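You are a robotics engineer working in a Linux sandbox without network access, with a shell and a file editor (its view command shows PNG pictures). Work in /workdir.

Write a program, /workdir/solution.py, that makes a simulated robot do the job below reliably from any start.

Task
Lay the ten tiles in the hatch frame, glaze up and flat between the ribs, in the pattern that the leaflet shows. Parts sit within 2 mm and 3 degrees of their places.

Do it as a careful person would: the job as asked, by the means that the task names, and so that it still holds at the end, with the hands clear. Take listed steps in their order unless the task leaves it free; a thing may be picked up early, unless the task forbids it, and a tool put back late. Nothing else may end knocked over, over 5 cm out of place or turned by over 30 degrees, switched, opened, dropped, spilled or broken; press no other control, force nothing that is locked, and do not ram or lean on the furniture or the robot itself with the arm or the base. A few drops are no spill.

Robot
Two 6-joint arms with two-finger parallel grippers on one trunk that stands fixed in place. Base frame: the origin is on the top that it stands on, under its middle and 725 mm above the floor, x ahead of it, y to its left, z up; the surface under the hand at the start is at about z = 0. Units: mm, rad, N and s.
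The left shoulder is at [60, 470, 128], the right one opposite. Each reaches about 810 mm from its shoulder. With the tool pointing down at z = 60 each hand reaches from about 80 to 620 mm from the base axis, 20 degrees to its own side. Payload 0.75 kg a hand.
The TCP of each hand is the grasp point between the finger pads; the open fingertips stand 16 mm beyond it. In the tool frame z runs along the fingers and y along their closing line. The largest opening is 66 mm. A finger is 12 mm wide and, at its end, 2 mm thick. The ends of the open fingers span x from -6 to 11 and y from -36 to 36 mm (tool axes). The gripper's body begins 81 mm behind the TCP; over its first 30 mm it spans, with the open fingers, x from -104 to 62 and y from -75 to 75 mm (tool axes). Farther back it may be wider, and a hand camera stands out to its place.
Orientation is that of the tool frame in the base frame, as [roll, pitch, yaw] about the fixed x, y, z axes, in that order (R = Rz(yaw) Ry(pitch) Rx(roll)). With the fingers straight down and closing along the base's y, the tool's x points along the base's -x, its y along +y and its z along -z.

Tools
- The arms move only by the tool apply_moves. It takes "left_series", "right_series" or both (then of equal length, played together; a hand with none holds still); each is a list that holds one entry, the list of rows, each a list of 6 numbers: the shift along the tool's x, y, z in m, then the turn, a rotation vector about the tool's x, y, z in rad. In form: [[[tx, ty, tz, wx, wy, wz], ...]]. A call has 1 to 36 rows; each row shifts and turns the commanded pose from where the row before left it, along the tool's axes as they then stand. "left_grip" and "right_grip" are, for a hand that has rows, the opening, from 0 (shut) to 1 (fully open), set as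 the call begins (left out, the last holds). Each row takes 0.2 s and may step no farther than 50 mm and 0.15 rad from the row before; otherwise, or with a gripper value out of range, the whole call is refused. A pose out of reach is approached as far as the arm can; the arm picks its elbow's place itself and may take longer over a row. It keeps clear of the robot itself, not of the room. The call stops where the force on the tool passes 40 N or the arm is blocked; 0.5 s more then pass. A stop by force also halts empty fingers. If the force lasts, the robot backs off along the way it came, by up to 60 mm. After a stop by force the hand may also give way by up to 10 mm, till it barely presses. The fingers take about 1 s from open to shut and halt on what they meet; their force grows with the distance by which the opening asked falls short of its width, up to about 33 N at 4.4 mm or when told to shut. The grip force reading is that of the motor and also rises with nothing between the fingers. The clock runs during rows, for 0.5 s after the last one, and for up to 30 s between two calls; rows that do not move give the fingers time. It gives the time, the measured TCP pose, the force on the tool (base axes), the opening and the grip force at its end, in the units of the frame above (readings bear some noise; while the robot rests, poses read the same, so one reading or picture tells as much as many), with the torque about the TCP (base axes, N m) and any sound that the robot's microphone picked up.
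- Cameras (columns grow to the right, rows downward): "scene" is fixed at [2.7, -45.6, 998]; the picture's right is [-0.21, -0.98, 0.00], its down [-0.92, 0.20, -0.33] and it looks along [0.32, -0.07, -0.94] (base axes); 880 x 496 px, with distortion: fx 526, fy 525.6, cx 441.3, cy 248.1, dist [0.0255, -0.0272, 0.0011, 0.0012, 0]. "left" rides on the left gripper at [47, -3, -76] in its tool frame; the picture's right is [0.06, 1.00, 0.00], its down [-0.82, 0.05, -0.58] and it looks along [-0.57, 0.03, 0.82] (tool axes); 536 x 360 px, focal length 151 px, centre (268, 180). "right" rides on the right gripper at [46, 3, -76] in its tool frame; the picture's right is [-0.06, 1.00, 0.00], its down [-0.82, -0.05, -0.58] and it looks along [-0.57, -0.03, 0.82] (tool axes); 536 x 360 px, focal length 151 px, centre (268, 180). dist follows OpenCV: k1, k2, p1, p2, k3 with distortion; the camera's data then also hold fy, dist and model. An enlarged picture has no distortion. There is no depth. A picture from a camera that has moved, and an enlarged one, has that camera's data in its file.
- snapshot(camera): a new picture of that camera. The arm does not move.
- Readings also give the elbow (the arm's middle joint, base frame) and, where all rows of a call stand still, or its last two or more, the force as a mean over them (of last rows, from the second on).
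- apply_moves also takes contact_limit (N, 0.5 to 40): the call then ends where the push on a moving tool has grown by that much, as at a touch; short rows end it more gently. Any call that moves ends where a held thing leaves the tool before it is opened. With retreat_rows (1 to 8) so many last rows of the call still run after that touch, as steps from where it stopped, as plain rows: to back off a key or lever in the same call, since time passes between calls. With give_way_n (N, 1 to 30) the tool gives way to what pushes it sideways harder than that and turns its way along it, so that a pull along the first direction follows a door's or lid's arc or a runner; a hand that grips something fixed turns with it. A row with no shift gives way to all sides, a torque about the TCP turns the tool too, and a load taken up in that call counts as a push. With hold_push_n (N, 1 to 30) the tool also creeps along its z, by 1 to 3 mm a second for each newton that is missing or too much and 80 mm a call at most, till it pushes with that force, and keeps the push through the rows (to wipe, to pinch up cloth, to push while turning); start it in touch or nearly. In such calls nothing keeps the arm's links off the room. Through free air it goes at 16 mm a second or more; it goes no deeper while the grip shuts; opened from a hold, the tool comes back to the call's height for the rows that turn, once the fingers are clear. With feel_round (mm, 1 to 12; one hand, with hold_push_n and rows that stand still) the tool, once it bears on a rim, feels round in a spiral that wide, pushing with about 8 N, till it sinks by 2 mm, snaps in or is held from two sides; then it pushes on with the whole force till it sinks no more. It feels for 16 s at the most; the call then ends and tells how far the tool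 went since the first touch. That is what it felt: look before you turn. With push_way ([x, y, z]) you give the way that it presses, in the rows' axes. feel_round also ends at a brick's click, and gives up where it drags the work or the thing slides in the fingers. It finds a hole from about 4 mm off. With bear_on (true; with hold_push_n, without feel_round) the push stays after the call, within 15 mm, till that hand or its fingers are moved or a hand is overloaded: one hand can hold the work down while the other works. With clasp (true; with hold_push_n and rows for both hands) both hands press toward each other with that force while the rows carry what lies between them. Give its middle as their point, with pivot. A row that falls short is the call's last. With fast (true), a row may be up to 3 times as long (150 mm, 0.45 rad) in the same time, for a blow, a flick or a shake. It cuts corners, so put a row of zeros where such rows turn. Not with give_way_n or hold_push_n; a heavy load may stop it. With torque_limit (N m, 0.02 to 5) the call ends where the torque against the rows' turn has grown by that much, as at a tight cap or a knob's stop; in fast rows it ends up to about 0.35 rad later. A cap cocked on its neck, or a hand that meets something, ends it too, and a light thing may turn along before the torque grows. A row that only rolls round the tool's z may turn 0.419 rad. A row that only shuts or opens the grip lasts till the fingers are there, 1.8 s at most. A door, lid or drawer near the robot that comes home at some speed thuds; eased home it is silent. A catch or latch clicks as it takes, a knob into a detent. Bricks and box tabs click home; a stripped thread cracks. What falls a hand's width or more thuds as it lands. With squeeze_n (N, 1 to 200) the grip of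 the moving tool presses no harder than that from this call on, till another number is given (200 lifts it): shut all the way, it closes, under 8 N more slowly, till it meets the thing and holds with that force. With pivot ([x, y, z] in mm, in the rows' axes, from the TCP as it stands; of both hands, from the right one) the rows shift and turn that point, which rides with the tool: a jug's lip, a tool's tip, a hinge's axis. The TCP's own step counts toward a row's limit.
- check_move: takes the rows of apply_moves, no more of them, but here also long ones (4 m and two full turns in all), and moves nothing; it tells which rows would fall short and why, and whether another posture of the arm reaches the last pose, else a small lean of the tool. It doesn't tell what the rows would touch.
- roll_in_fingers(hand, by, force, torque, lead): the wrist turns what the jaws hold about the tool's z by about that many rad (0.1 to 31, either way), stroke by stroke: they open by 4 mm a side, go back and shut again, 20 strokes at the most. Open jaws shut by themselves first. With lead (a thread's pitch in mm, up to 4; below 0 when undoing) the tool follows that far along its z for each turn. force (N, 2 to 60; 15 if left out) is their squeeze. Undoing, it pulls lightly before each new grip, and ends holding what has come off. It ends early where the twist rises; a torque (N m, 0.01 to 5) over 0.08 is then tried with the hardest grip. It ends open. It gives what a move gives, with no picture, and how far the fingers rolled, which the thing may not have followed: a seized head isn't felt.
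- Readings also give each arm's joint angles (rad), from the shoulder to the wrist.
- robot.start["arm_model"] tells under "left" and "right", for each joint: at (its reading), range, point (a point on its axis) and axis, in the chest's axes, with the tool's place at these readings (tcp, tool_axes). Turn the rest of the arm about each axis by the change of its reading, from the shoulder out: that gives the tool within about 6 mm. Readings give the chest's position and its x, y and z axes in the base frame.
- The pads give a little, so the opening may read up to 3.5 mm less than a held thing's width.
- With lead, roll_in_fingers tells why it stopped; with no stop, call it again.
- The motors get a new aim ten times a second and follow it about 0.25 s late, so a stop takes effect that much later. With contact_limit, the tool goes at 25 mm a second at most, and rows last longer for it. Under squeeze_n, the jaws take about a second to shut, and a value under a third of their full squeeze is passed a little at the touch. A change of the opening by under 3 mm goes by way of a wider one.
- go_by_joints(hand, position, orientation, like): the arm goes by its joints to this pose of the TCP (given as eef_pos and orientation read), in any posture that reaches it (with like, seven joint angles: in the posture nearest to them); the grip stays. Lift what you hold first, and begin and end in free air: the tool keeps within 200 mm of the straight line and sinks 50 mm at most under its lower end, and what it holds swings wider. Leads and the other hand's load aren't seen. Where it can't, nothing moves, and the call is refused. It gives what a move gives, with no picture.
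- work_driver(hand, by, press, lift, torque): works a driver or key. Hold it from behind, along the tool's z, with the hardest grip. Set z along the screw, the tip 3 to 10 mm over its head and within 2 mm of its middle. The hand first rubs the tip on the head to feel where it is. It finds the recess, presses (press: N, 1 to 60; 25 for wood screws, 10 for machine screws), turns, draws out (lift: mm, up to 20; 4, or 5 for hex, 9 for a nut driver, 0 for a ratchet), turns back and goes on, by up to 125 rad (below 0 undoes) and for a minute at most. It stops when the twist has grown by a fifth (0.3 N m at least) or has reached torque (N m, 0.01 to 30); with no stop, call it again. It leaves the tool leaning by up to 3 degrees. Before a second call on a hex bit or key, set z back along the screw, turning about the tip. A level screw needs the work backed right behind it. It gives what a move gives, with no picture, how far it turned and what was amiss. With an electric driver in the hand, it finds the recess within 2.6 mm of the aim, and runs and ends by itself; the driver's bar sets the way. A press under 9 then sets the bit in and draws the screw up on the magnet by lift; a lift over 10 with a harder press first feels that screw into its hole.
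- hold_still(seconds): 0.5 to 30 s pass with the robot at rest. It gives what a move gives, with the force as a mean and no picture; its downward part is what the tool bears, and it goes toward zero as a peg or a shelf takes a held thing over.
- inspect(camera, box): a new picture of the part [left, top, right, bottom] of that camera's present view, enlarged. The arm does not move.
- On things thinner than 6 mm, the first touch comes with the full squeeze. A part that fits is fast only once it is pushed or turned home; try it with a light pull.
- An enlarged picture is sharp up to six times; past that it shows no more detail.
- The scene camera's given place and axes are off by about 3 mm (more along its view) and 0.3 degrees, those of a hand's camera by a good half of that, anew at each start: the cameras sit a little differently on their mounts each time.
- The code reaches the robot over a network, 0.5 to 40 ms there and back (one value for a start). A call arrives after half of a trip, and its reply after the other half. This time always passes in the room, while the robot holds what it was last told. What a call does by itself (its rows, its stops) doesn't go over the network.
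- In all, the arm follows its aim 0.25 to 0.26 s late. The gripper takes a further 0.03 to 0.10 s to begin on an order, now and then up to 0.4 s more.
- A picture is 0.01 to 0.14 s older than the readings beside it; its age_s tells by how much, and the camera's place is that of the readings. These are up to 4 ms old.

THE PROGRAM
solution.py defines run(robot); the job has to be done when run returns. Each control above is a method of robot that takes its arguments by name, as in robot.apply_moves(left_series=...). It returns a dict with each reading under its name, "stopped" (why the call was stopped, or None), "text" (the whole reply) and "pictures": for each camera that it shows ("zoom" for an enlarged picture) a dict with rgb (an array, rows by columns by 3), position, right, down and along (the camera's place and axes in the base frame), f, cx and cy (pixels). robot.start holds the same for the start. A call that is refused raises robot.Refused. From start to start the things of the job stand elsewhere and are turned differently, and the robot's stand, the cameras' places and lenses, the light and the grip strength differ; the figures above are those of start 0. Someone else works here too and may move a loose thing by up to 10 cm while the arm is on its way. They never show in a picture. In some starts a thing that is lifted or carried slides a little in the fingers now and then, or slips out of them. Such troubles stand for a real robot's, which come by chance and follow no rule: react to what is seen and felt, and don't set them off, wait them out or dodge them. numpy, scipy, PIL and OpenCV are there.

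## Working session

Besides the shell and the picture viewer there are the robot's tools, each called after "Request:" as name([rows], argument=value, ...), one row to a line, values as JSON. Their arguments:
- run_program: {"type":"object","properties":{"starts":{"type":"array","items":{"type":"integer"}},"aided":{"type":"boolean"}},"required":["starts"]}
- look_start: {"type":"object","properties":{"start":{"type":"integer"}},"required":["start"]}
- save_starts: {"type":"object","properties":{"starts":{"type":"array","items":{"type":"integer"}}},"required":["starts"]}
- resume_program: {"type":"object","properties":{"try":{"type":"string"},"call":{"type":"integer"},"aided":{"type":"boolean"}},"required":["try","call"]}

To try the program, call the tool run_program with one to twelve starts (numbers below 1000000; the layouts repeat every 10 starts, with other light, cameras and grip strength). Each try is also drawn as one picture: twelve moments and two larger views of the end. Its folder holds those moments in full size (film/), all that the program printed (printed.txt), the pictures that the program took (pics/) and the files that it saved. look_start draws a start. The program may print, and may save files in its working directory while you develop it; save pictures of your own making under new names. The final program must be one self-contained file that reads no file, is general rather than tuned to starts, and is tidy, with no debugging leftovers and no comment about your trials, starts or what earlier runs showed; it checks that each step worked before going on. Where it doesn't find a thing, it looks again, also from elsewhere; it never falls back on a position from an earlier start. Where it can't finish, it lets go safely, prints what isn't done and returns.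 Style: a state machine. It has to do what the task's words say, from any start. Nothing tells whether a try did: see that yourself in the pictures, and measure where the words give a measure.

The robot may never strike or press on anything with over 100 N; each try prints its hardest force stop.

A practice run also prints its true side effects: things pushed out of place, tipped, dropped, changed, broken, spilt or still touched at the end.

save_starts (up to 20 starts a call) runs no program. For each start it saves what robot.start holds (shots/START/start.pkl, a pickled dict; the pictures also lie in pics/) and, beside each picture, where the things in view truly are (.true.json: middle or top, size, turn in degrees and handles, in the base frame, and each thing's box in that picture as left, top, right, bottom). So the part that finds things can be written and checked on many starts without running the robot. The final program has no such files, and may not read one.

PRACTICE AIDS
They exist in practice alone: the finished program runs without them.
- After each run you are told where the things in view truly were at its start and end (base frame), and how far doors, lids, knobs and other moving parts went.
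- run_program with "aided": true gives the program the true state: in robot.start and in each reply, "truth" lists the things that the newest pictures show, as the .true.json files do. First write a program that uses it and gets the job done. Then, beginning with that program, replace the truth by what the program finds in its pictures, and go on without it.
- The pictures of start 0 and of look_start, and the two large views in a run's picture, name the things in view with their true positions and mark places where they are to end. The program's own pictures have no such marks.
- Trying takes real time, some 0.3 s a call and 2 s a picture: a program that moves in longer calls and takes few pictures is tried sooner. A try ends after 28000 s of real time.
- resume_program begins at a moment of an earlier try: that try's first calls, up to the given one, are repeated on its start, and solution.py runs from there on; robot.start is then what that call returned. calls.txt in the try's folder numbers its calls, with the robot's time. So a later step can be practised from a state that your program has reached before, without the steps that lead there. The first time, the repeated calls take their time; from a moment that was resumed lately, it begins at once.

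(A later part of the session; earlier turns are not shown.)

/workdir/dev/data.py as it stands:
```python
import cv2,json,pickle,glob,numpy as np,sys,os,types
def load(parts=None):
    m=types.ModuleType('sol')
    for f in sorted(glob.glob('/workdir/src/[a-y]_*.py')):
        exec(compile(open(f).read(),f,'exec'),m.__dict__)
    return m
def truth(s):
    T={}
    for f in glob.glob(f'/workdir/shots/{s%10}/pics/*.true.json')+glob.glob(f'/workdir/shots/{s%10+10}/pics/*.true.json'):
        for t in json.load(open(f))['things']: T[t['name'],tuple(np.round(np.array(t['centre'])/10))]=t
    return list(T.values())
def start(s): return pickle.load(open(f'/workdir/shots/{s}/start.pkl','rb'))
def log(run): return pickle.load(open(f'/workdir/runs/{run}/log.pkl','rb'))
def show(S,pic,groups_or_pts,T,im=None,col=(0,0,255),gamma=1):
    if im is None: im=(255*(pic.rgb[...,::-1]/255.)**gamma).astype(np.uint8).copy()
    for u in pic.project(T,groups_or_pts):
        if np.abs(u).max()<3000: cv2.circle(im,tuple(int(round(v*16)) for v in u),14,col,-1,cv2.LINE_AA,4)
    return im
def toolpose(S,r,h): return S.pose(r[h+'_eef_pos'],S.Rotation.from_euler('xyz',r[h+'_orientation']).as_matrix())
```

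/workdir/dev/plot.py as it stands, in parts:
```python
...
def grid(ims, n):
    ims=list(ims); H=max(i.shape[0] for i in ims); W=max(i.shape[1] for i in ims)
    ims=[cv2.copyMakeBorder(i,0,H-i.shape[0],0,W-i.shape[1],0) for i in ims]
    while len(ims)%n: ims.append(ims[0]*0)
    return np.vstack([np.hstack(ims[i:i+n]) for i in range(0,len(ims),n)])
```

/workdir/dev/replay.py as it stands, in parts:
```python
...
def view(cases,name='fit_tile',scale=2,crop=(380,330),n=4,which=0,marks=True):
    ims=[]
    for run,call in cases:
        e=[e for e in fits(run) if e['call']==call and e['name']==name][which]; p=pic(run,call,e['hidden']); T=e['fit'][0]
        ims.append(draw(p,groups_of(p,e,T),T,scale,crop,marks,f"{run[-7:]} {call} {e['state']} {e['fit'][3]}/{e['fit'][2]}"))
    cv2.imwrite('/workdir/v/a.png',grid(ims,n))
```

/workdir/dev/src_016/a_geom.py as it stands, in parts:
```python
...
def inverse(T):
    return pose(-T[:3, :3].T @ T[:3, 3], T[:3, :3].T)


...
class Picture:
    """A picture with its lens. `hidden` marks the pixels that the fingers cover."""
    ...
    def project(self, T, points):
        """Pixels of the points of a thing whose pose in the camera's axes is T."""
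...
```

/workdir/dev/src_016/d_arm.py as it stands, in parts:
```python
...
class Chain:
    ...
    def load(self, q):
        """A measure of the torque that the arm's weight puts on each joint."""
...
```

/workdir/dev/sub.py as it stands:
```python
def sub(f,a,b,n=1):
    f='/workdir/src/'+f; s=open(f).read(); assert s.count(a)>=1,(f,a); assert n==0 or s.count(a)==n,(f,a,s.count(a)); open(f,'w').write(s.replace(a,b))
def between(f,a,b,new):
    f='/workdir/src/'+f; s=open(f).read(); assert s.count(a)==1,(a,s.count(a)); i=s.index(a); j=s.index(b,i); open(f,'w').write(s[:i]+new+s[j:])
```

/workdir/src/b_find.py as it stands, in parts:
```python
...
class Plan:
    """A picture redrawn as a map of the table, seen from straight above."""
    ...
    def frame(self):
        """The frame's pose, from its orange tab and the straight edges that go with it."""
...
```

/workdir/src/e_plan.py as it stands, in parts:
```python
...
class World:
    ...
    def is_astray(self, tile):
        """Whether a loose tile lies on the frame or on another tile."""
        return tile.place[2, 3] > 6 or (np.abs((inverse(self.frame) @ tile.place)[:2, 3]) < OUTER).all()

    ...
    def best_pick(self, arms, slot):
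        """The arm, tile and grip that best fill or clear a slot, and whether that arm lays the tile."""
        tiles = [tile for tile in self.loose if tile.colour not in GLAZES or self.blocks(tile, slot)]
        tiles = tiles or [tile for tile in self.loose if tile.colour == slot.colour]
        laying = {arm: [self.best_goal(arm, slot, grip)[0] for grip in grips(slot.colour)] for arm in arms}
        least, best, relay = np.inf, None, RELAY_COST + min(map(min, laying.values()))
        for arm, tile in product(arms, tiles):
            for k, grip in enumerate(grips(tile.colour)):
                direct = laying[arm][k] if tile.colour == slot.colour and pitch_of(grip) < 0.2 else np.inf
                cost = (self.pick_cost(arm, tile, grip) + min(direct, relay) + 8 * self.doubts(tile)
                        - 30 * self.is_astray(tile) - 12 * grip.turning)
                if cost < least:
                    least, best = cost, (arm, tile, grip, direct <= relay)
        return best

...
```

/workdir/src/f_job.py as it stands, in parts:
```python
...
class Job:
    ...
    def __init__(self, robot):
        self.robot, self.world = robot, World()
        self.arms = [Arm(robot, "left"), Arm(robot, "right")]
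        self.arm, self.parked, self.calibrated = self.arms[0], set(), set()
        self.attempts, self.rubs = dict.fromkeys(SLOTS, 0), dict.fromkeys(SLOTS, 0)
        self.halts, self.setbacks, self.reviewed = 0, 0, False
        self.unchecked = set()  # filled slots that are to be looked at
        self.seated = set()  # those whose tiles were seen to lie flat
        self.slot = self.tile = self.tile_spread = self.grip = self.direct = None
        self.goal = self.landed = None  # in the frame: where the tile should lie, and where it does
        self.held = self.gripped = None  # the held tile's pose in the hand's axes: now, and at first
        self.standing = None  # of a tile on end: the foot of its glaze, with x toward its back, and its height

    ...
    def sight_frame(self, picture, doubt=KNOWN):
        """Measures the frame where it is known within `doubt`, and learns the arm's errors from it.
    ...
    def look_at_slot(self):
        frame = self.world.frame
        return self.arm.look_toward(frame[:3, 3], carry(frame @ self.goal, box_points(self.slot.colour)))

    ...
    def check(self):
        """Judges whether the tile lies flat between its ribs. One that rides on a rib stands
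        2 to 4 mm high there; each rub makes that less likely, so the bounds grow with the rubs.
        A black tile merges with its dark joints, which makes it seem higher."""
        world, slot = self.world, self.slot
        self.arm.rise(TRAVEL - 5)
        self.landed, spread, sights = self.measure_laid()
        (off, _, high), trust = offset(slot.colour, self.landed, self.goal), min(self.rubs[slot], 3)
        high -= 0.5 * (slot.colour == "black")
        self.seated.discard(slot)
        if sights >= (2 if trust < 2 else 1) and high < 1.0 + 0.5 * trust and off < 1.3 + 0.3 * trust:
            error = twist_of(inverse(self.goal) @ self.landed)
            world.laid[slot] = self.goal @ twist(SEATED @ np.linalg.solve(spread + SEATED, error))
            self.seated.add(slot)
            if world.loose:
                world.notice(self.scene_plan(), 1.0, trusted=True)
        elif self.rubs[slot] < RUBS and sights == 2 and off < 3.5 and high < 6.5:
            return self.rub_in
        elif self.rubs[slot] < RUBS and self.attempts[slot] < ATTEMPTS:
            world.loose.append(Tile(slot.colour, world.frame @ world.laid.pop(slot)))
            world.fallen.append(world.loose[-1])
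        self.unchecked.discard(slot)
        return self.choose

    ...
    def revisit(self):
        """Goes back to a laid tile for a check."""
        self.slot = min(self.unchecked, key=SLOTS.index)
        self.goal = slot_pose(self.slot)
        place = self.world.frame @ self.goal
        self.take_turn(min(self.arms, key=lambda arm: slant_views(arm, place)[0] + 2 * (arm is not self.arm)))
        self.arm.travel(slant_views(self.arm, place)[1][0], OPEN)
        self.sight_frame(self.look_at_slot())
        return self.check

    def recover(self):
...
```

```bash
cd /workdir/dev; cat > e.py <<'E'
from sub import *
sub('e_plan.py','- 30 * self.is_astray(tile)','- 80 * self.is_astray(tile)')
sub('f_job.py','''        A black tile merges with its dark joints, which makes it seem higher."""''','''        A black tile merges with its dark joints and is hard to judge, so it is always rubbed once."""''')
sub('f_job.py','''        high -= 0.5 * (slot.colour == "black")
        self.seated.discard(slot)
        if sights >= (2 if trust < 2 else 1) and high < 1.0 + 0.5 * trust and off < 1.3 + 0.3 * trust:
''','''        highest = 1.0 + 0.5 * trust if slot.colour != "black" else 1.5 + 0.5 * trust if trust else -np.inf
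        self.seated.discard(slot)
        if sights >= (2 if trust < 2 else 1) and high < highest and off < 1.3 + 0.3 * trust:
''')
sub('f_job.py','sights == 2 and off < 3.5 and high < 6.5:','sights == 2 and off < 3.5 and high < 7:')
sub('f_job.py','''        """Goes back to a laid tile for a check."""''','''        """Goes back to a laid tile for a check; where the frame isn't seen, it is first looked for."""''')
sub('f_job.py','''        self.sight_frame(self.look_at_slot())
        return self.check
''','''        if self.sight_frame(self.look_at_slot()) or self.slot in self.missed:
            return self.check
        self.missed.add(self.slot)
        return self.survey
''')
sub('f_job.py','''        self.seated = set()  # those whose tiles were seen to lie flat
''','''        self.seated = set()  # those whose tiles were seen to lie flat
        self.missed = set()  # those at which the frame was not found on coming back
''')
E
python3 e.py; ls ../runs/019_start70/film; cat > t.py <<'E'
from replay import *
ims=[]
for r in sorted(glob.glob('/workdir/runs/019*')):
    f=sorted(glob.glob(r+'/film/*'))
    print(r,[os.path.basename(x) for x in f][-3:],cv2.imread(f[-1]).shape)
E
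python3 t.py
```

```text
00_0s.png
01_34s.png
02_77s.png
03_118s.png
04_156s.png
05_205s.png
06_294s.png
07_411s.png
08_494s.png
09_574s.png
10_640s.png
11_738s.png
/workdir/runs/019_start70 ['09_574s.png', '10_640s.png', '11_738s.png'] (400, 640, 3)
/workdir/runs/019_start71 ['09_502s.png', '10_592s.png', '11_682s.png'] (400, 640, 3)
/workdir/runs/019_start72 ['09_541s.png', '10_635s.png', '11_714s.png'] (400, 640, 3)
/workdir/runs/019_start73 ['09_566s.png', '10_666s.png', '11_741s.png'] (400, 640, 3)
/workdir/runs/019_start74 ['09_623s.png', '10_732s.png', '11_823s.png'] (400, 640, 3)
/workdir/runs/019_start75 ['09_812s.png', '10_866s.png', '11_970s.png'] (400, 640, 3)
/workdir/runs/019_start76 ['09_508s.png', '10_596s.png', '11_697s.png'] (400, 640, 3)
/workdir/runs/019_start77 ['09_532s.png', '10_624s.png', '11_698s.png'] (400, 640, 3)
/workdir/runs/019_start78 ['09_554s.png', '10_638s.png', '11_725s.png'] (400, 640, 3)
/workdir/runs/019_start79 ['09_920s.png', '10_1116s.png', '11_1250s.png'] (400, 640, 3)
/workdir/runs/019_start80 ['09_652s.png', '10_699s.png', '11_748s.png'] (400, 640, 3)
/workdir/runs/019_start83 ['09_528s.png', '10_600s.png', '11_681s.png'] (400, 640, 3)
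```

View /workdir/runs/019_start79/film.png

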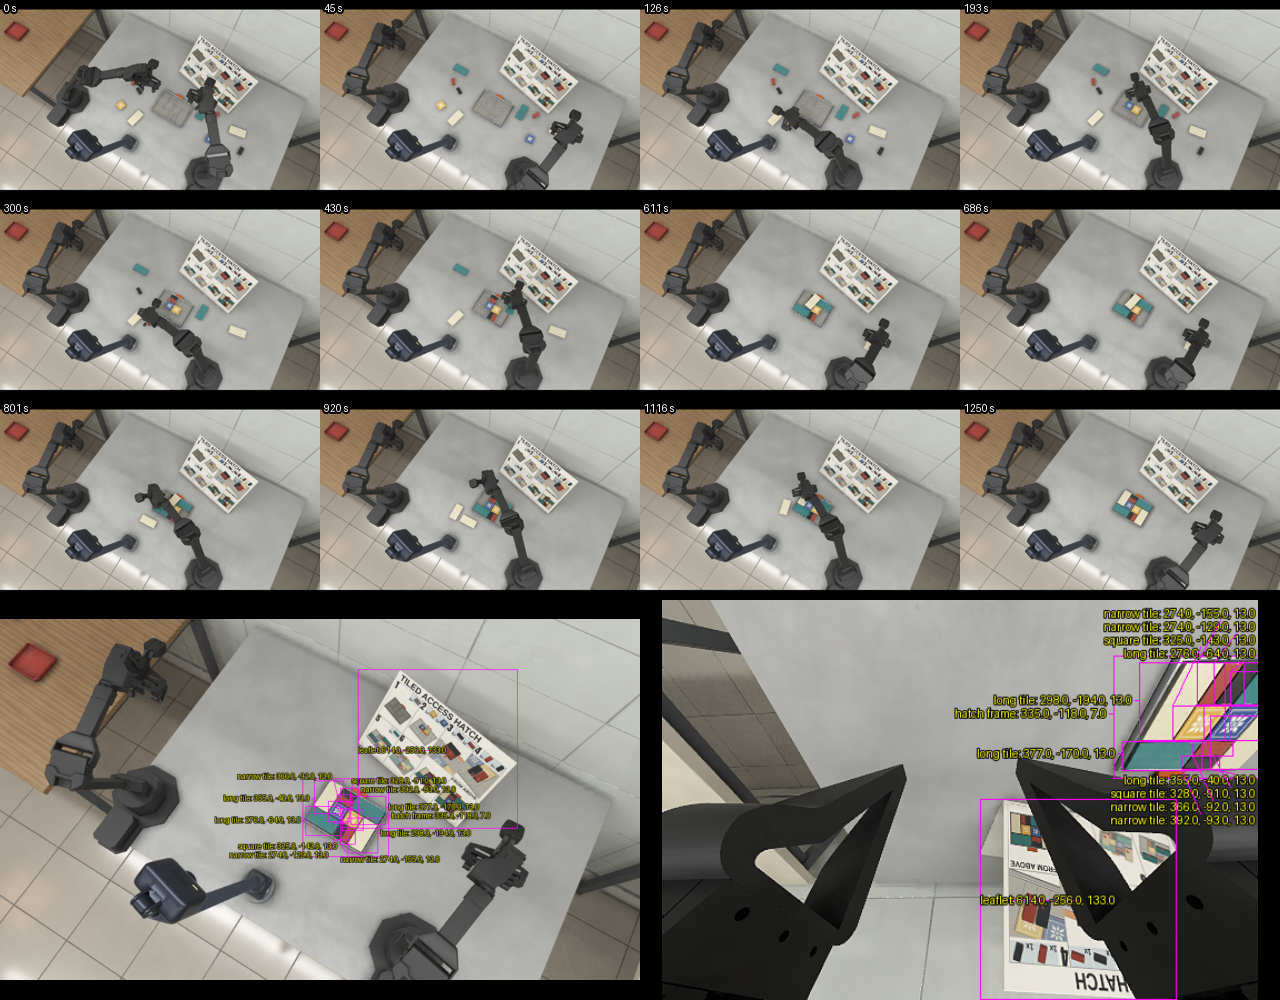

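```bash
cd /workdir/dev; cat leaf.py | head -30; cat > ends.py <<'E'
from replay import *
# ends.py RUNPREFIX: the leaflet and the finished frame of each try
ims=[]
for r in sorted(glob.glob('/workdir/runs/%s*'%sys.argv[1])):
    f=sorted(glob.glob(r+'/pics/*_scene.png'),key=lambda f:int(os.path.basename(f).split('_')[0]))[1]
    d=json.load(open(f[:-3]+'json')); d['rgb']=cv2.imread(f)[...,::-1]; p=Picture(d); F=Plan(p,p.place).frame()
    im=cv2.imread(f); white=cv2.morphologyEx((im.min(2)>185).astype(np.uint8),cv2.MORPH_CLOSE,np.ones((9,9)))
    u=p.project(inverse(p.place),[(660,F[1,3]-70,133)])[0].astype(int); x=int(np.clip(u[0]-130,0,620)); y=int(np.clip(u[1]-125,0,246))
    a=cv2.resize(im[y:y+250,x:x+260],None,fx=1.6,fy=1.6,interpolation=cv2.INTER_CUBIC)
    e=cv2.imread(sorted(glob.glob(r+'/film/*'))[-1]); v=p.project(inverse(p.place),[F[:3,3]])[0]*640/880+(0,19.5); x,y=(v-60).astype(int)
    b=cv2.resize(e[y:y+120,x:x+120],(240,240),interpolation=cv2.INTER_CUBIC); b=cv2.copyMakeBorder(b,80,80,0,0,0)
    im=np.hstack([a,b]); cv2.putText(im,r[14:],(420,20),0,.6,(255,255,255)); ims.append(im)
cv2.imwrite('/workdir/v/a.png',grid(ims,3))
E
python3 ends.py 019
```

```text
import json,pickle,numpy as np,cv2,glob
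from plot import grid
from base import rz
ims=[]
for s in range(20):
    st=pickle.load(open(f'shots/{s}/start.pkl','rb')); p=st['pictures']['scene']
    t=[t for f in glob.glob(f'shots/{s}/pics/*.true.json') for t in json.load(open(f))['things'] if t['name']=='leaflet'][0]
    R=rz(np.radians(t['yaw'])); c=np.array(t['centre'])*[1,1,0]
    u,v=np.meshgrid(np.linspace(-10,230,300),np.linspace(310,-10,400))
    P=c+np.stack([u,-96+v*np.sin(.47),v*np.cos(.47)],-1)@R.T
    X=(P-p['position'])@np.array([p['right'],p['down'],p['along']]).T
    K=np.array([[p['f'],0,p['cx']],[0,p.get('fy',p['f']),p['cy']],[0,0,1]])
    uv=cv2.projectPoints(X.reshape(-1,3),np.zeros(3),np.zeros(3),K,np.array(p.get('dist',np.zeros(5))))[0].reshape(400,300,2).astype(np.float32)
    im=cv2.remap(p['rgb'][...,::-1].copy(),uv,None,cv2.INTER_CUBIC)[200:,110:].copy()
    cv2.putText(im,str(s),(3,16),0,.6,(0,0,255),2); ims.append(im); print(s,p.get('model'),end='; ')
cv2.imwrite('v/a.png',grid(ims,10))
```

```bash
cd /workdir; ls; ls dev src; cat dev/build.sh; cat dev/ends.py
```

```text
__pycache__
dev
pics
runs
shots
solution.py
src
start0
v
dev:
an1.py
an2.py
an3.py
an4.py
an5.py
an6.py
an7.py
base.py
brief.py
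build.sh
data.py
e.py
ends.py
exp_ctl.py
exp_flip.py
exp_map.py
exp_off.py
fit0.py
foot.py
kin.py
leaf.py
plot.py
replay.py
src_010
src_014
src_016
st1.py
st2.py
st3.py
story.py
sub.py
t.py
t2.py
t3.py
t_back.py
t_black.py
t_cal.py
t_check.py
t_check2.py
t_drive.py
t_find.py
t_fing.py
t_frame.py
t_held.py
t_plan.py
t_res.py
t_stand.py
t_tile.py
t_view.py

src:
a_geom.py
b_find.py
c_fit.py
d_arm.py
e_plan.py
f_job.py
#!/bin/bash
# build.sh [footer ...]
cd /workdir; cat src/[a-y]_*.py "$@" > solution.py; python3 -m py_compile solution.py && python3 -m pyflakes solution.py 2>/dev/null; wc -l solution.py
from replay import *
# ends.py RUNPREFIX: the leaflet and the finished frame of each try
ims=[]
for r in sorted(glob.glob('/workdir/runs/%s*'%sys.argv[1])):
    f=sorted(glob.glob(r+'/pics/*_scene.png'),key=lambda f:int(os.path.basename(f).split('_')[0]))[1]
    d=json.load(open(f[:-3]+'json')); d['rgb']=cv2.imread(f)[...,::-1]; p=Picture(d); F=Plan(p,p.place).frame()
    im=cv2.imread(f); white=cv2.morphologyEx((im.min(2)>185).astype(np.uint8),cv2.MORPH_CLOSE,np.ones((9,9)))
    u=p.project(inverse(p.place),[(660,F[1,3]-70,133)])[0].astype(int); x=int(np.clip(u[0]-130,0,620)); y=int(np.clip(u[1]-125,0,246))
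    a=cv2.resize(im[y:y+250,x:x+260],None,fx=1.6,fy=1.6,interpolation=cv2.INTER_CUBIC)
    e=cv2.imread(sorted(glob.glob(r+'/film/*'))[-1]); v=p.project(inverse(p.place),[F[:3,3]])[0]*640/880+(0,19.5); x,y=(v-60).astype(int)
    b=cv2.resize(e[y:y+120,x:x+120],(240,240),interpolation=cv2.INTER_CUBIC); b=cv2.copyMakeBorder(b,80,80,0,0,0)
    im=np.hstack([a,b]); cv2.putText(im,r[14:],(420,20),0,.6,(255,255,255)); ims.append(im)
cv2.imwrite('/workdir/v/a.png',grid(ims,3))
```

View /workdir/v/a.png

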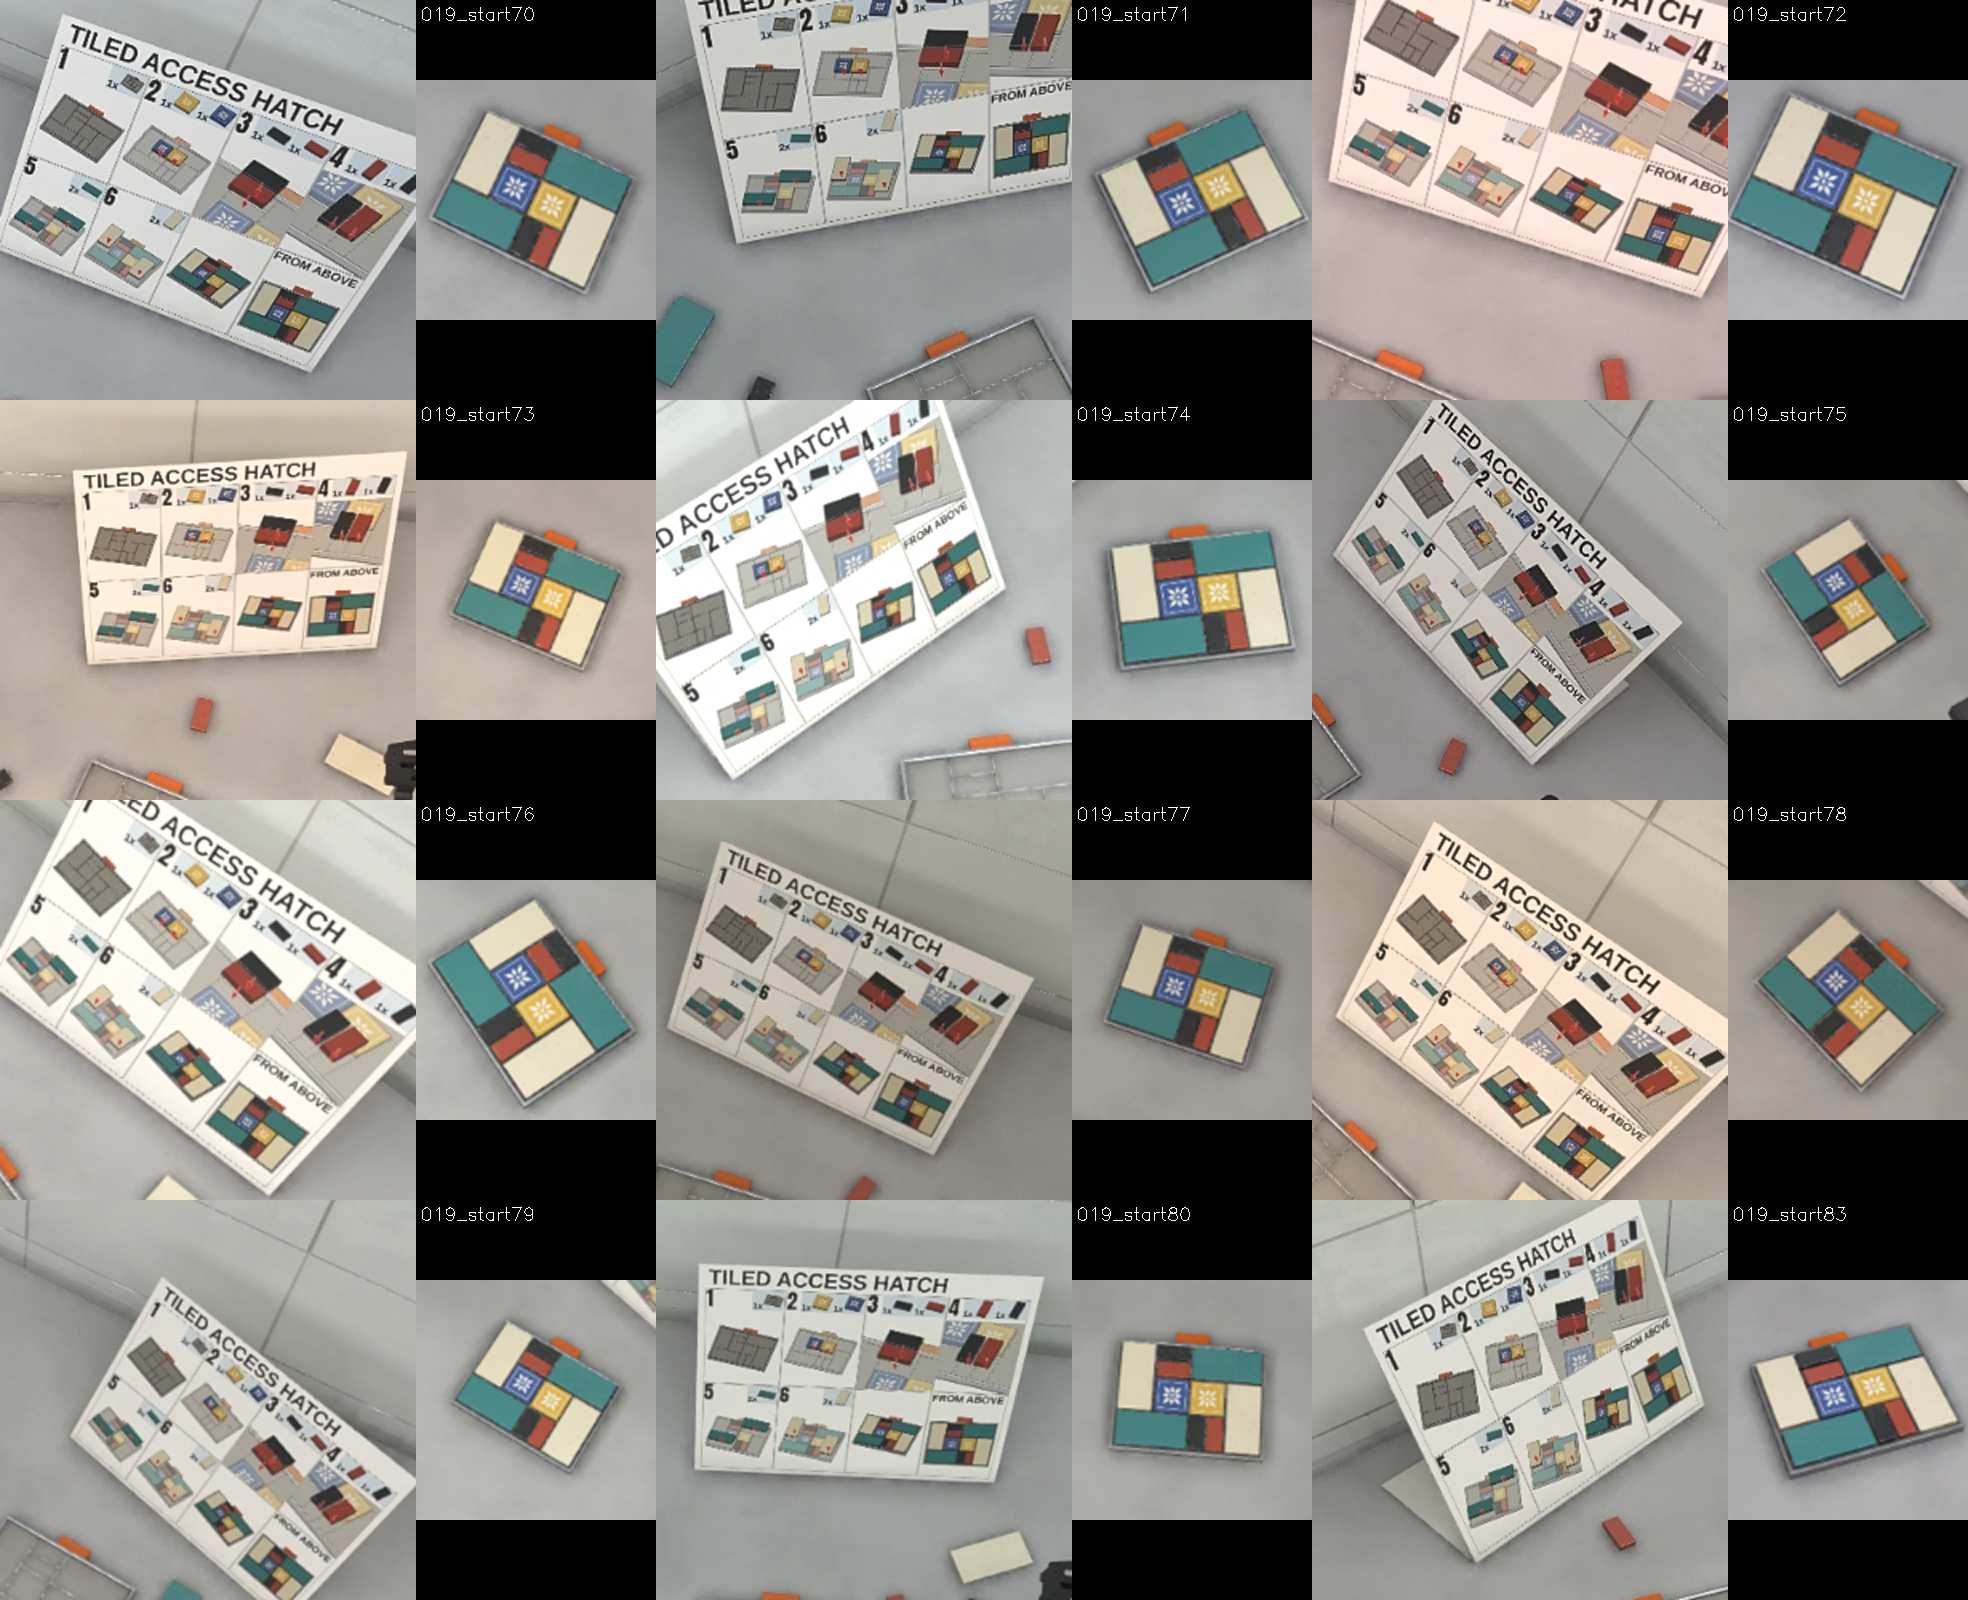

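```bash
cd /workdir; cat src/a_geom.py src/b_find.py
```

```text
"""Lays ten tiles in the hatch frame in the leaflet's pattern.

The scene camera tells roughly where things lie. Every grasp and every release is then aimed with
the hand's own camera, by fitting the known outlines of tile, frame and fingers to its pictures.
Units: mm, rad, s. Poses are 4 x 4 matrices; a twist is [shift, rotation vector].
"""
from collections import namedtuple
from copy import copy
from itertools import product

import cv2
import numpy as np
from scipy.ndimage import gaussian_filter1d, grey_opening, maximum_filter1d
from scipy.spatial.transform import Rotation

# ---------------------------------------------------------------- the job

# Tile and frame axes: origin under the middle, x along the long side, z up.
# The frame's y points to its orange tab.
THICK = 10.0
GLAZES = {"yellow": (49, 49), "blue": (49, 49), "black": (49, 23), "red": (49, 23),
          "teal": (101, 49), "cream": (101, 49)}
# A tile that has fallen on its face shows its bare back, and goes by "red back" and the like.
SIZES = {**GLAZES, **{colour + " back": size for colour, size in GLAZES.items()}}
ROUNDING = 1.45  # of a tile's top edges
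BORDER = 5.05  # from a square tile's side to its white line
FLOOR, RIDGE, RIM = 8.4, 12.0, 13.4
CREST, WALL = 11.0, 11.7  # heights of a rib's light line, and of the top of the rim's inner wall
INNER = (103.1, 77.1)
OUTER = (109.0, 83.0)
RIBS = [((-52, -26), (-52, 78)), ((0, -78), (0, 78)), ((52, -78), (52, 26)),
        ((26, -78), (26, -26)), ((-52, 26), (104, 26)), ((-104, -26), (52, -26)),
        ((-52, 52), (0, 52))]

# The places, in the leaflet's order.
Slot = namedtuple("Slot", "colour x y yaw")
QUARTER = np.pi / 2
SLOTS = [Slot("yellow", 26, 0, 0), Slot("blue", -26, 0, 0),
         Slot("black", -26, 65, 0), Slot("red", -26, 39, 0),
         Slot("red", 39, -52, QUARTER), Slot("black", 13, -52, QUARTER),
         Slot("teal", 52, 52, 0), Slot("teal", -52, -52, 0),
         Slot("cream", -78, 26, QUARTER), Slot("cream", 78, -26, QUARTER)]


def glaze_name(colour):
    return colour.split()[0]


# ---------------------------------------------------------------- poses

def turn(vector):
    return Rotation.from_rotvec(vector).as_matrix()


def turn_of(matrix):
    return Rotation.from_matrix(matrix).as_rotvec()


def pose(position=(0, 0, 0), rotation=np.eye(3)):
    T = np.eye(4)
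    T[:3, :3], T[:3, 3] = rotation, position
    return T


def flat(x, y, yaw, z=0.0):
    return pose((x, y, z), turn((0, 0, yaw)))


def raised(T, height):
    return pose((0, 0, height)) @ T


def inverse(T):
    return pose(-T[:3, :3].T @ T[:3, 3], T[:3, :3].T)


def twist(x):
    return pose(x[:3], turn(x[3:]))


def twist_of(T):
    return np.r_[T[:3, 3], turn_of(T[:3, :3])]


def adjoint(T):
    """Turns a twist in a thing's axes into one in those of a part that it carries at T."""
    R = T[:3, :3].T
    return np.block([[R, R @ np.cross(np.eye(3), T[:3, 3]).T], [0 * R, R]])


def carry(T, points):
    return np.asarray(points, float) @ T[:3, :3].T + T[:3, 3]


def yaw_of(T):
    return np.arctan2(T[1, 0], T[0, 0])


def wrapped(angle):
    return (angle + np.pi) % (2 * np.pi) - np.pi


def level(T, z=0.0):
    return flat(*T[:2, 3], yaw_of(T), z)


def apart(A, B):
    """Distance of two poses, seen from above."""
    return np.linalg.norm(A[:2, 3] - B[:2, 3])


def slot_pose(slot):
    return flat(slot.x, slot.y, slot.yaw, FLOOR)


def corners(half, z=0.0):
    return np.array([[a * half[0], b * half[1], z] for a, b in ((-1, -1), (1, -1), (1, 1), (-1, 1))])


def outline(half, z=0.0):
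    points = corners(half, z)
    return list(zip(points, np.roll(points, -1, 0)))


def along(segments, step, inset=0.0):
    """Evenly spaced points on line segments, with the segments' directions."""
    points, ways = [], []
    for a, b in segments:
        a, b = np.array(a, float), np.array(b, float)
        way = (b - a) / np.linalg.norm(b - a)
        a, b = a + inset * way, b - inset * way
        count = max(1, round(np.linalg.norm(b - a) / step))
        points += [a + (b - a) * (k + 0.5) / count for k in range(count)]
        ways += [way] * count
    return np.array(points), np.array(ways)


# ---------------------------------------------------------------- pictures

class Picture:
    """A picture with its lens. `hidden` marks the pixels that the fingers cover."""

    def __init__(self, data):
        self.rgb = np.asarray(data["rgb"], np.float32)
        self.f = np.array([data["f"], data.get("fy", data["f"])])
        self.centre = np.array([data["cx"], data["cy"]]) - 0.5
        self.dist = data.get("dist")
        u, _, vt = np.linalg.svd(np.array([data["right"], data["down"], data["along"]]).T)
        self.place = pose(data["position"], u @ vt)
        self.hidden = np.zeros(self.rgb.shape[:2], bool)

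    def grey(self):
        """The colour of the light: that of the picture's least coloured parts."""
        light = (self.rgb[::5, ::5].reshape(-1, 3) / 255) ** 2.2
        light = light[(light.min(1) > 0.04) & (light.max(1) < 0.9)]
        shares, grey = light / light.mean(1, keepdims=True), np.ones(3)
        for limit in (0.3, 0.15, 0.08):
            near = shares[np.abs(shares - grey).max(1) < limit]
            grey = np.median(near, 0) if len(near) else grey
        return grey

    def project(self, T, points):
        """Pixels of the points of a thing whose pose in the camera's axes is T."""
        X = carry(T, points)
        u = np.clip(X[..., :2] / np.maximum(X[..., 2:], 1.0), -8, 8)
        if self.dist is not None:
            k1, k2, p1, p2, k3 = self.dist
            x, y = u[..., 0], u[..., 1]
            r2 = x * x + y * y
            held = np.minimum(r2, 1.5)
            gain = 1 + held * (k1 + held * (k2 + held * k3))
            u = np.stack([x * gain + 2 * p1 * x * y + p2 * (r2 + 2 * x * x),
                          y * gain + 2 * p2 * x * y + p1 * (r2 + 2 * y * y)], -1)
        return u * self.f + self.centre

    def sample(self, pixels):
        """Colours at a 2-d array of pixels; NaN where nothing is seen."""
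        image = np.where(self.hidden[..., None], np.float32(np.nan), self.rgb)
        return cv2.remap(image, pixels.astype(np.float32), None, cv2.INTER_LINEAR,
                         borderMode=cv2.BORDER_CONSTANT, borderValue=(np.nan,) * 3)


# ---------------------------------------------------------------- finding things roughly

TABLE = (60, 630, -720, 720)  # the part of the table that is searched: x from, to, y from, to
# Of the log colour against the table's grey: hue, its allowance, the range of saturation and the least value.
HUES = {"teal": (179, 25, 0.2, 9, -1.2), "blue": (116, 28, 0.1, 9, -1.2), "red": (-13, 15, 0.22, 9, -1.2),
        "yellow": (-75, 20, 0.19, 9, -1.2), "cream": (-75, 30, 0.06, 0.26, -0.05),
        "orange": (-45, 14, 0.4, 9, -1.2), "back": (-54, 13, 0.122, 0.33, -0.7)}


class Plan:
    """A picture redrawn as a map of the table, seen from straight above."""

    def __init__(self, picture, camera, area=TABLE, step=2.0, height=8.0):
        self.origin, self.step = np.array([area[0], area[2]]), step
        self.camera, self.height = camera, height
        x, y = np.meshgrid(np.arange(area[0], area[1], step), np.arange(area[2], area[3], step))
        points = np.dstack([x, y, np.full_like(x, height)])
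        rgb = picture.sample(picture.project(inverse(camera), points))
        self.seen = np.isfinite(rgb[..., 0]) & (carry(inverse(camera), points)[..., 2] > 20)
        self.seen &= (x >= TABLE[0]) & (x < TABLE[1]) & (y >= TABLE[2]) & (y < TABLE[3])
        self.log = np.log(np.nan_to_num(rgb) + 2)
        known = self.log[self.seen]
        if len(known):
            bright = known.mean(1)
            self.log -= np.median(known[bright >= np.percentile(bright, 35)], 0)
        smooth = cv2.GaussianBlur(self.log, (0, 0), 0.8)
        red, blue = smooth[..., 0] - smooth[..., 1], smooth[..., 2] - smooth[..., 1]
        self.hue, self.saturation = np.degrees(np.arctan2(blue, red)), np.hypot(red, blue)
        self.value = smooth.mean(2)

    def mask(self, colour):
        if colour == "black":
            return self.seen & (self.value < -0.55) & (self.saturation < 0.2)
        hue, allowance, low, high, darkest = HUES[colour.split()[-1]]
        return (self.seen & (np.abs((self.hue - hue + 180) % 360 - 180) < allowance)
                & (self.saturation > low) & (self.saturation < high) & (self.value > darkest))

    def at(self, layer, points):
        cells = np.round((points[:, :2] - self.origin) / self.step).astype(int)
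        cells = np.clip(cells, 0, np.array(layer.shape[1::-1]) - 1)
        return layer[cells[:, 1], cells[:, 0]]

    def patches(self, colour):
        """Pose, size and fullness of the rectangles round the patches of one colour."""
        mask = self.mask(colour).astype(np.uint8)
        brush = np.ones((int(5 / self.step) | 1,) * 2, np.uint8)
        if colour in ("blue", "yellow", "back"):
            mask = cv2.morphologyEx(mask, cv2.MORPH_CLOSE, brush, iterations=2)
        if colour != "back":
            mask = cv2.morphologyEx(mask, cv2.MORPH_OPEN, brush)
        for contour in cv2.findContours(mask, cv2.RETR_EXTERNAL, cv2.CHAIN_APPROX_SIMPLE)[0]:
            centre, size, angle = cv2.minAreaRect(contour)
            if max(size) * self.step > 12:
                yaw = np.radians(angle + (90 if size[0] < size[1] else 0))
                yield (flat(*(self.origin + self.step * np.array(centre)), yaw),
                       self.step * (np.sort(size)[::-1] + 1),
                       cv2.contourArea(contour) / max(1, size[0] * size[1]))

    def tiles(self, colour, slack=1.0):
        """Poses of the tiles of one colour that are seen whole, the likeliest first."""
        size, found = np.array(SIZES[colour]), []
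        for place, extent, fullness in self.patches(colour):
            excess, flank = extent - size - 2, 6 * apart(place, self.camera) / self.camera[2, 3]
            misfit = np.abs(excess - np.clip(excess, 0, flank)) / (5 + 0.09 * size) / slack
            if misfit.max() > 1 or fullness < 0.68:
                continue
            ring = carry(place, along(outline(extent / 2 + 7), 5)[0])
            light = self.at(self.seen, ring) & (self.at(self.value, ring) > -0.5)
            if light.mean() > (0.8 if colour == "black" else 0.5):
                found.append((misfit.sum() + 4 * (2 - fullness - light.mean()), place))
        return [place for _, place in sorted(found, key=lambda entry: entry[0])]

    def standing(self, glaze):
        """A tile that stands on a long side shows a thin band of glaze beside a bare stripe. Gives the
        middle of each such band, with x toward the stripe, and how much of the stripe shows."""
        length, width = SIZES[glaze]
        line, bare, found = along([((0, -0.3 * length, 0), (0, 0.3 * length, 0))], 2)[0], self.mask("back"), []
        for band, extent, fullness in self.patches(glaze):
            if 0.6 * length < extent[0] < 1.4 * length and extent[1] < 0.85 * width and fullness > 0.5:
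                sides = [band @ flat(0, 0, yaw) @ pose((extent[1] / 2, 0, 0)) for yaw in (QUARTER, -QUARTER)]
                shares = [np.any([self.at(bare, carry(side, line + (k / 2, 0, 0))) for k in range(8)], 0).mean()
                          for side in sides]
                contrast = np.linalg.norm(self.at(self.log, carry(band @ flat(0, 0, QUARTER), line)))
                found.append((contrast, sides[np.argmax(shares)], np.ptp(shares)))
        return [entry[1:] for entry in sorted(found, key=lambda entry: -entry[0])]

    def share(self, colour, place):
        """How much of a tile at `place` would show its colour, of all that is seen of it."""
        points = carry(place, np.vstack([along(outline(np.array(SIZES[colour]) * k), 4)[0] for k in (0.2, 0.4)]))
        return self.at(self.mask(colour), points).sum() / max(8, self.at(self.seen, points).sum())

    def guesses(self, colour, known):
        """Poses at which a tile best covers what shows of its colour, apart from the `known` tiles.
        This also finds one that gleams, is cut off or lies against others."""
        def box(tile, place, margin):
            points = carry(place, corners(np.array(SIZES[tile]) / 2 + margin))[:, :2]
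            return np.round(points / self.step).astype(np.int32)

        layer = np.where(self.seen, self.mask(colour), 0.3).astype(np.float32)
        for other, place in known:
            if other == colour:
                cv2.fillConvexPoly(layer, box(other, pose((*-self.origin, 0)) @ place, 2), 0.2)
        reach, scores = int(70 / self.step), []
        yaws = np.arange(24) * np.pi / 24
        for yaw in yaws:
            inner, outer = (cv2.fillConvexPoly(np.zeros((2 * reach + 1,) * 2, np.float32),
                                               box(colour, flat(0, 0, yaw), margin) + reach, 1) for margin in (0, 9))
            scores.append(cv2.filter2D(layer, -1, inner / inner.sum() - (outer - inner) / (outer - inner).sum()))
        best, found = np.max(scores, 0), []
        while best.max() > 0.33 and len(found) < 3:
            row, column = np.unravel_index(best.argmax(), best.shape)
            yaw = yaws[np.argmax([score[row, column] for score in scores])]
            found.append(flat(*(self.origin + self.step * np.array([column, row])), yaw, self.height - THICK))
            cv2.circle(best, (int(column), int(row)), int(0.6 * SIZES[colour][0] / self.step), 0, -1)
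        return found

    def frame(self):
        """The frame's pose, from its orange tab and the straight edges that go with it."""
        field = edge_field(self.log, ~self.seen, 0.7)
        points, ways = along(frame_lines(), 8)
        shifts = np.mgrid[-15:16:3, -15:16:3].reshape(2, -1).T
        best, best_score = None, 0.3
        for tab, extent, _ in self.patches("orange"):
            if not 20 < extent[0] < 70 or extent[1] > 35:
                continue
            for yaw in np.radians(np.arange(0, 360, 2)):
                if abs(np.cos(yaw - yaw_of(tab))) < 0.8:
                    continue
                place = flat(*tab[:2, 3], yaw) @ pose((0, -OUTER[1] - 9, 0))
                spots = (carry(place, points)[:, :2] + shifts[:, None]).reshape(-1, 2)
                twice = 2 * (yaw + np.arctan2(ways[:, 1], ways[:, 0]))
                scores = -(self.at(field, spots).reshape(len(shifts), -1, 2)
                           * np.c_[np.cos(twice), np.sin(twice)]).sum(2).mean(1)
                if scores.max() > best_score:
                    best, best_score = pose((*shifts[scores.argmax()], 0)) @ place, scores.max()
        return best


def frame_lines():
    ribs = [((*a, RIDGE - 1.5), (*b, RIDGE - 1.5)) for a, b in RIBS]
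    return ribs + outline(np.add(INNER, OUTER) / 2, RIM - 1)


def edge_field(log, hidden, blur):
    """For each pixel, the doubled direction across its edge, of length 0 (none) to 1 (clear)."""
    smooth = cv2.GaussianBlur(log, (0, 0), blur)
    gx, gy = cv2.Sobel(smooth, cv2.CV_32F, 1, 0) / 8, cv2.Sobel(smooth, cv2.CV_32F, 0, 1) / 8
    xx, yy, xy = (gx * gx).mean(2), (gy * gy).mean(2), (gx * gy).mean(2)
    field = np.dstack([xx - yy, 2 * xy]) / (xx + yy + 0.012 ** 2)[..., None]
    field[cv2.dilate(hidden.astype(np.uint8), np.ones((5, 5))) > 0] = 0
    return cv2.GaussianBlur(field, (0, 0), 1.2)
```

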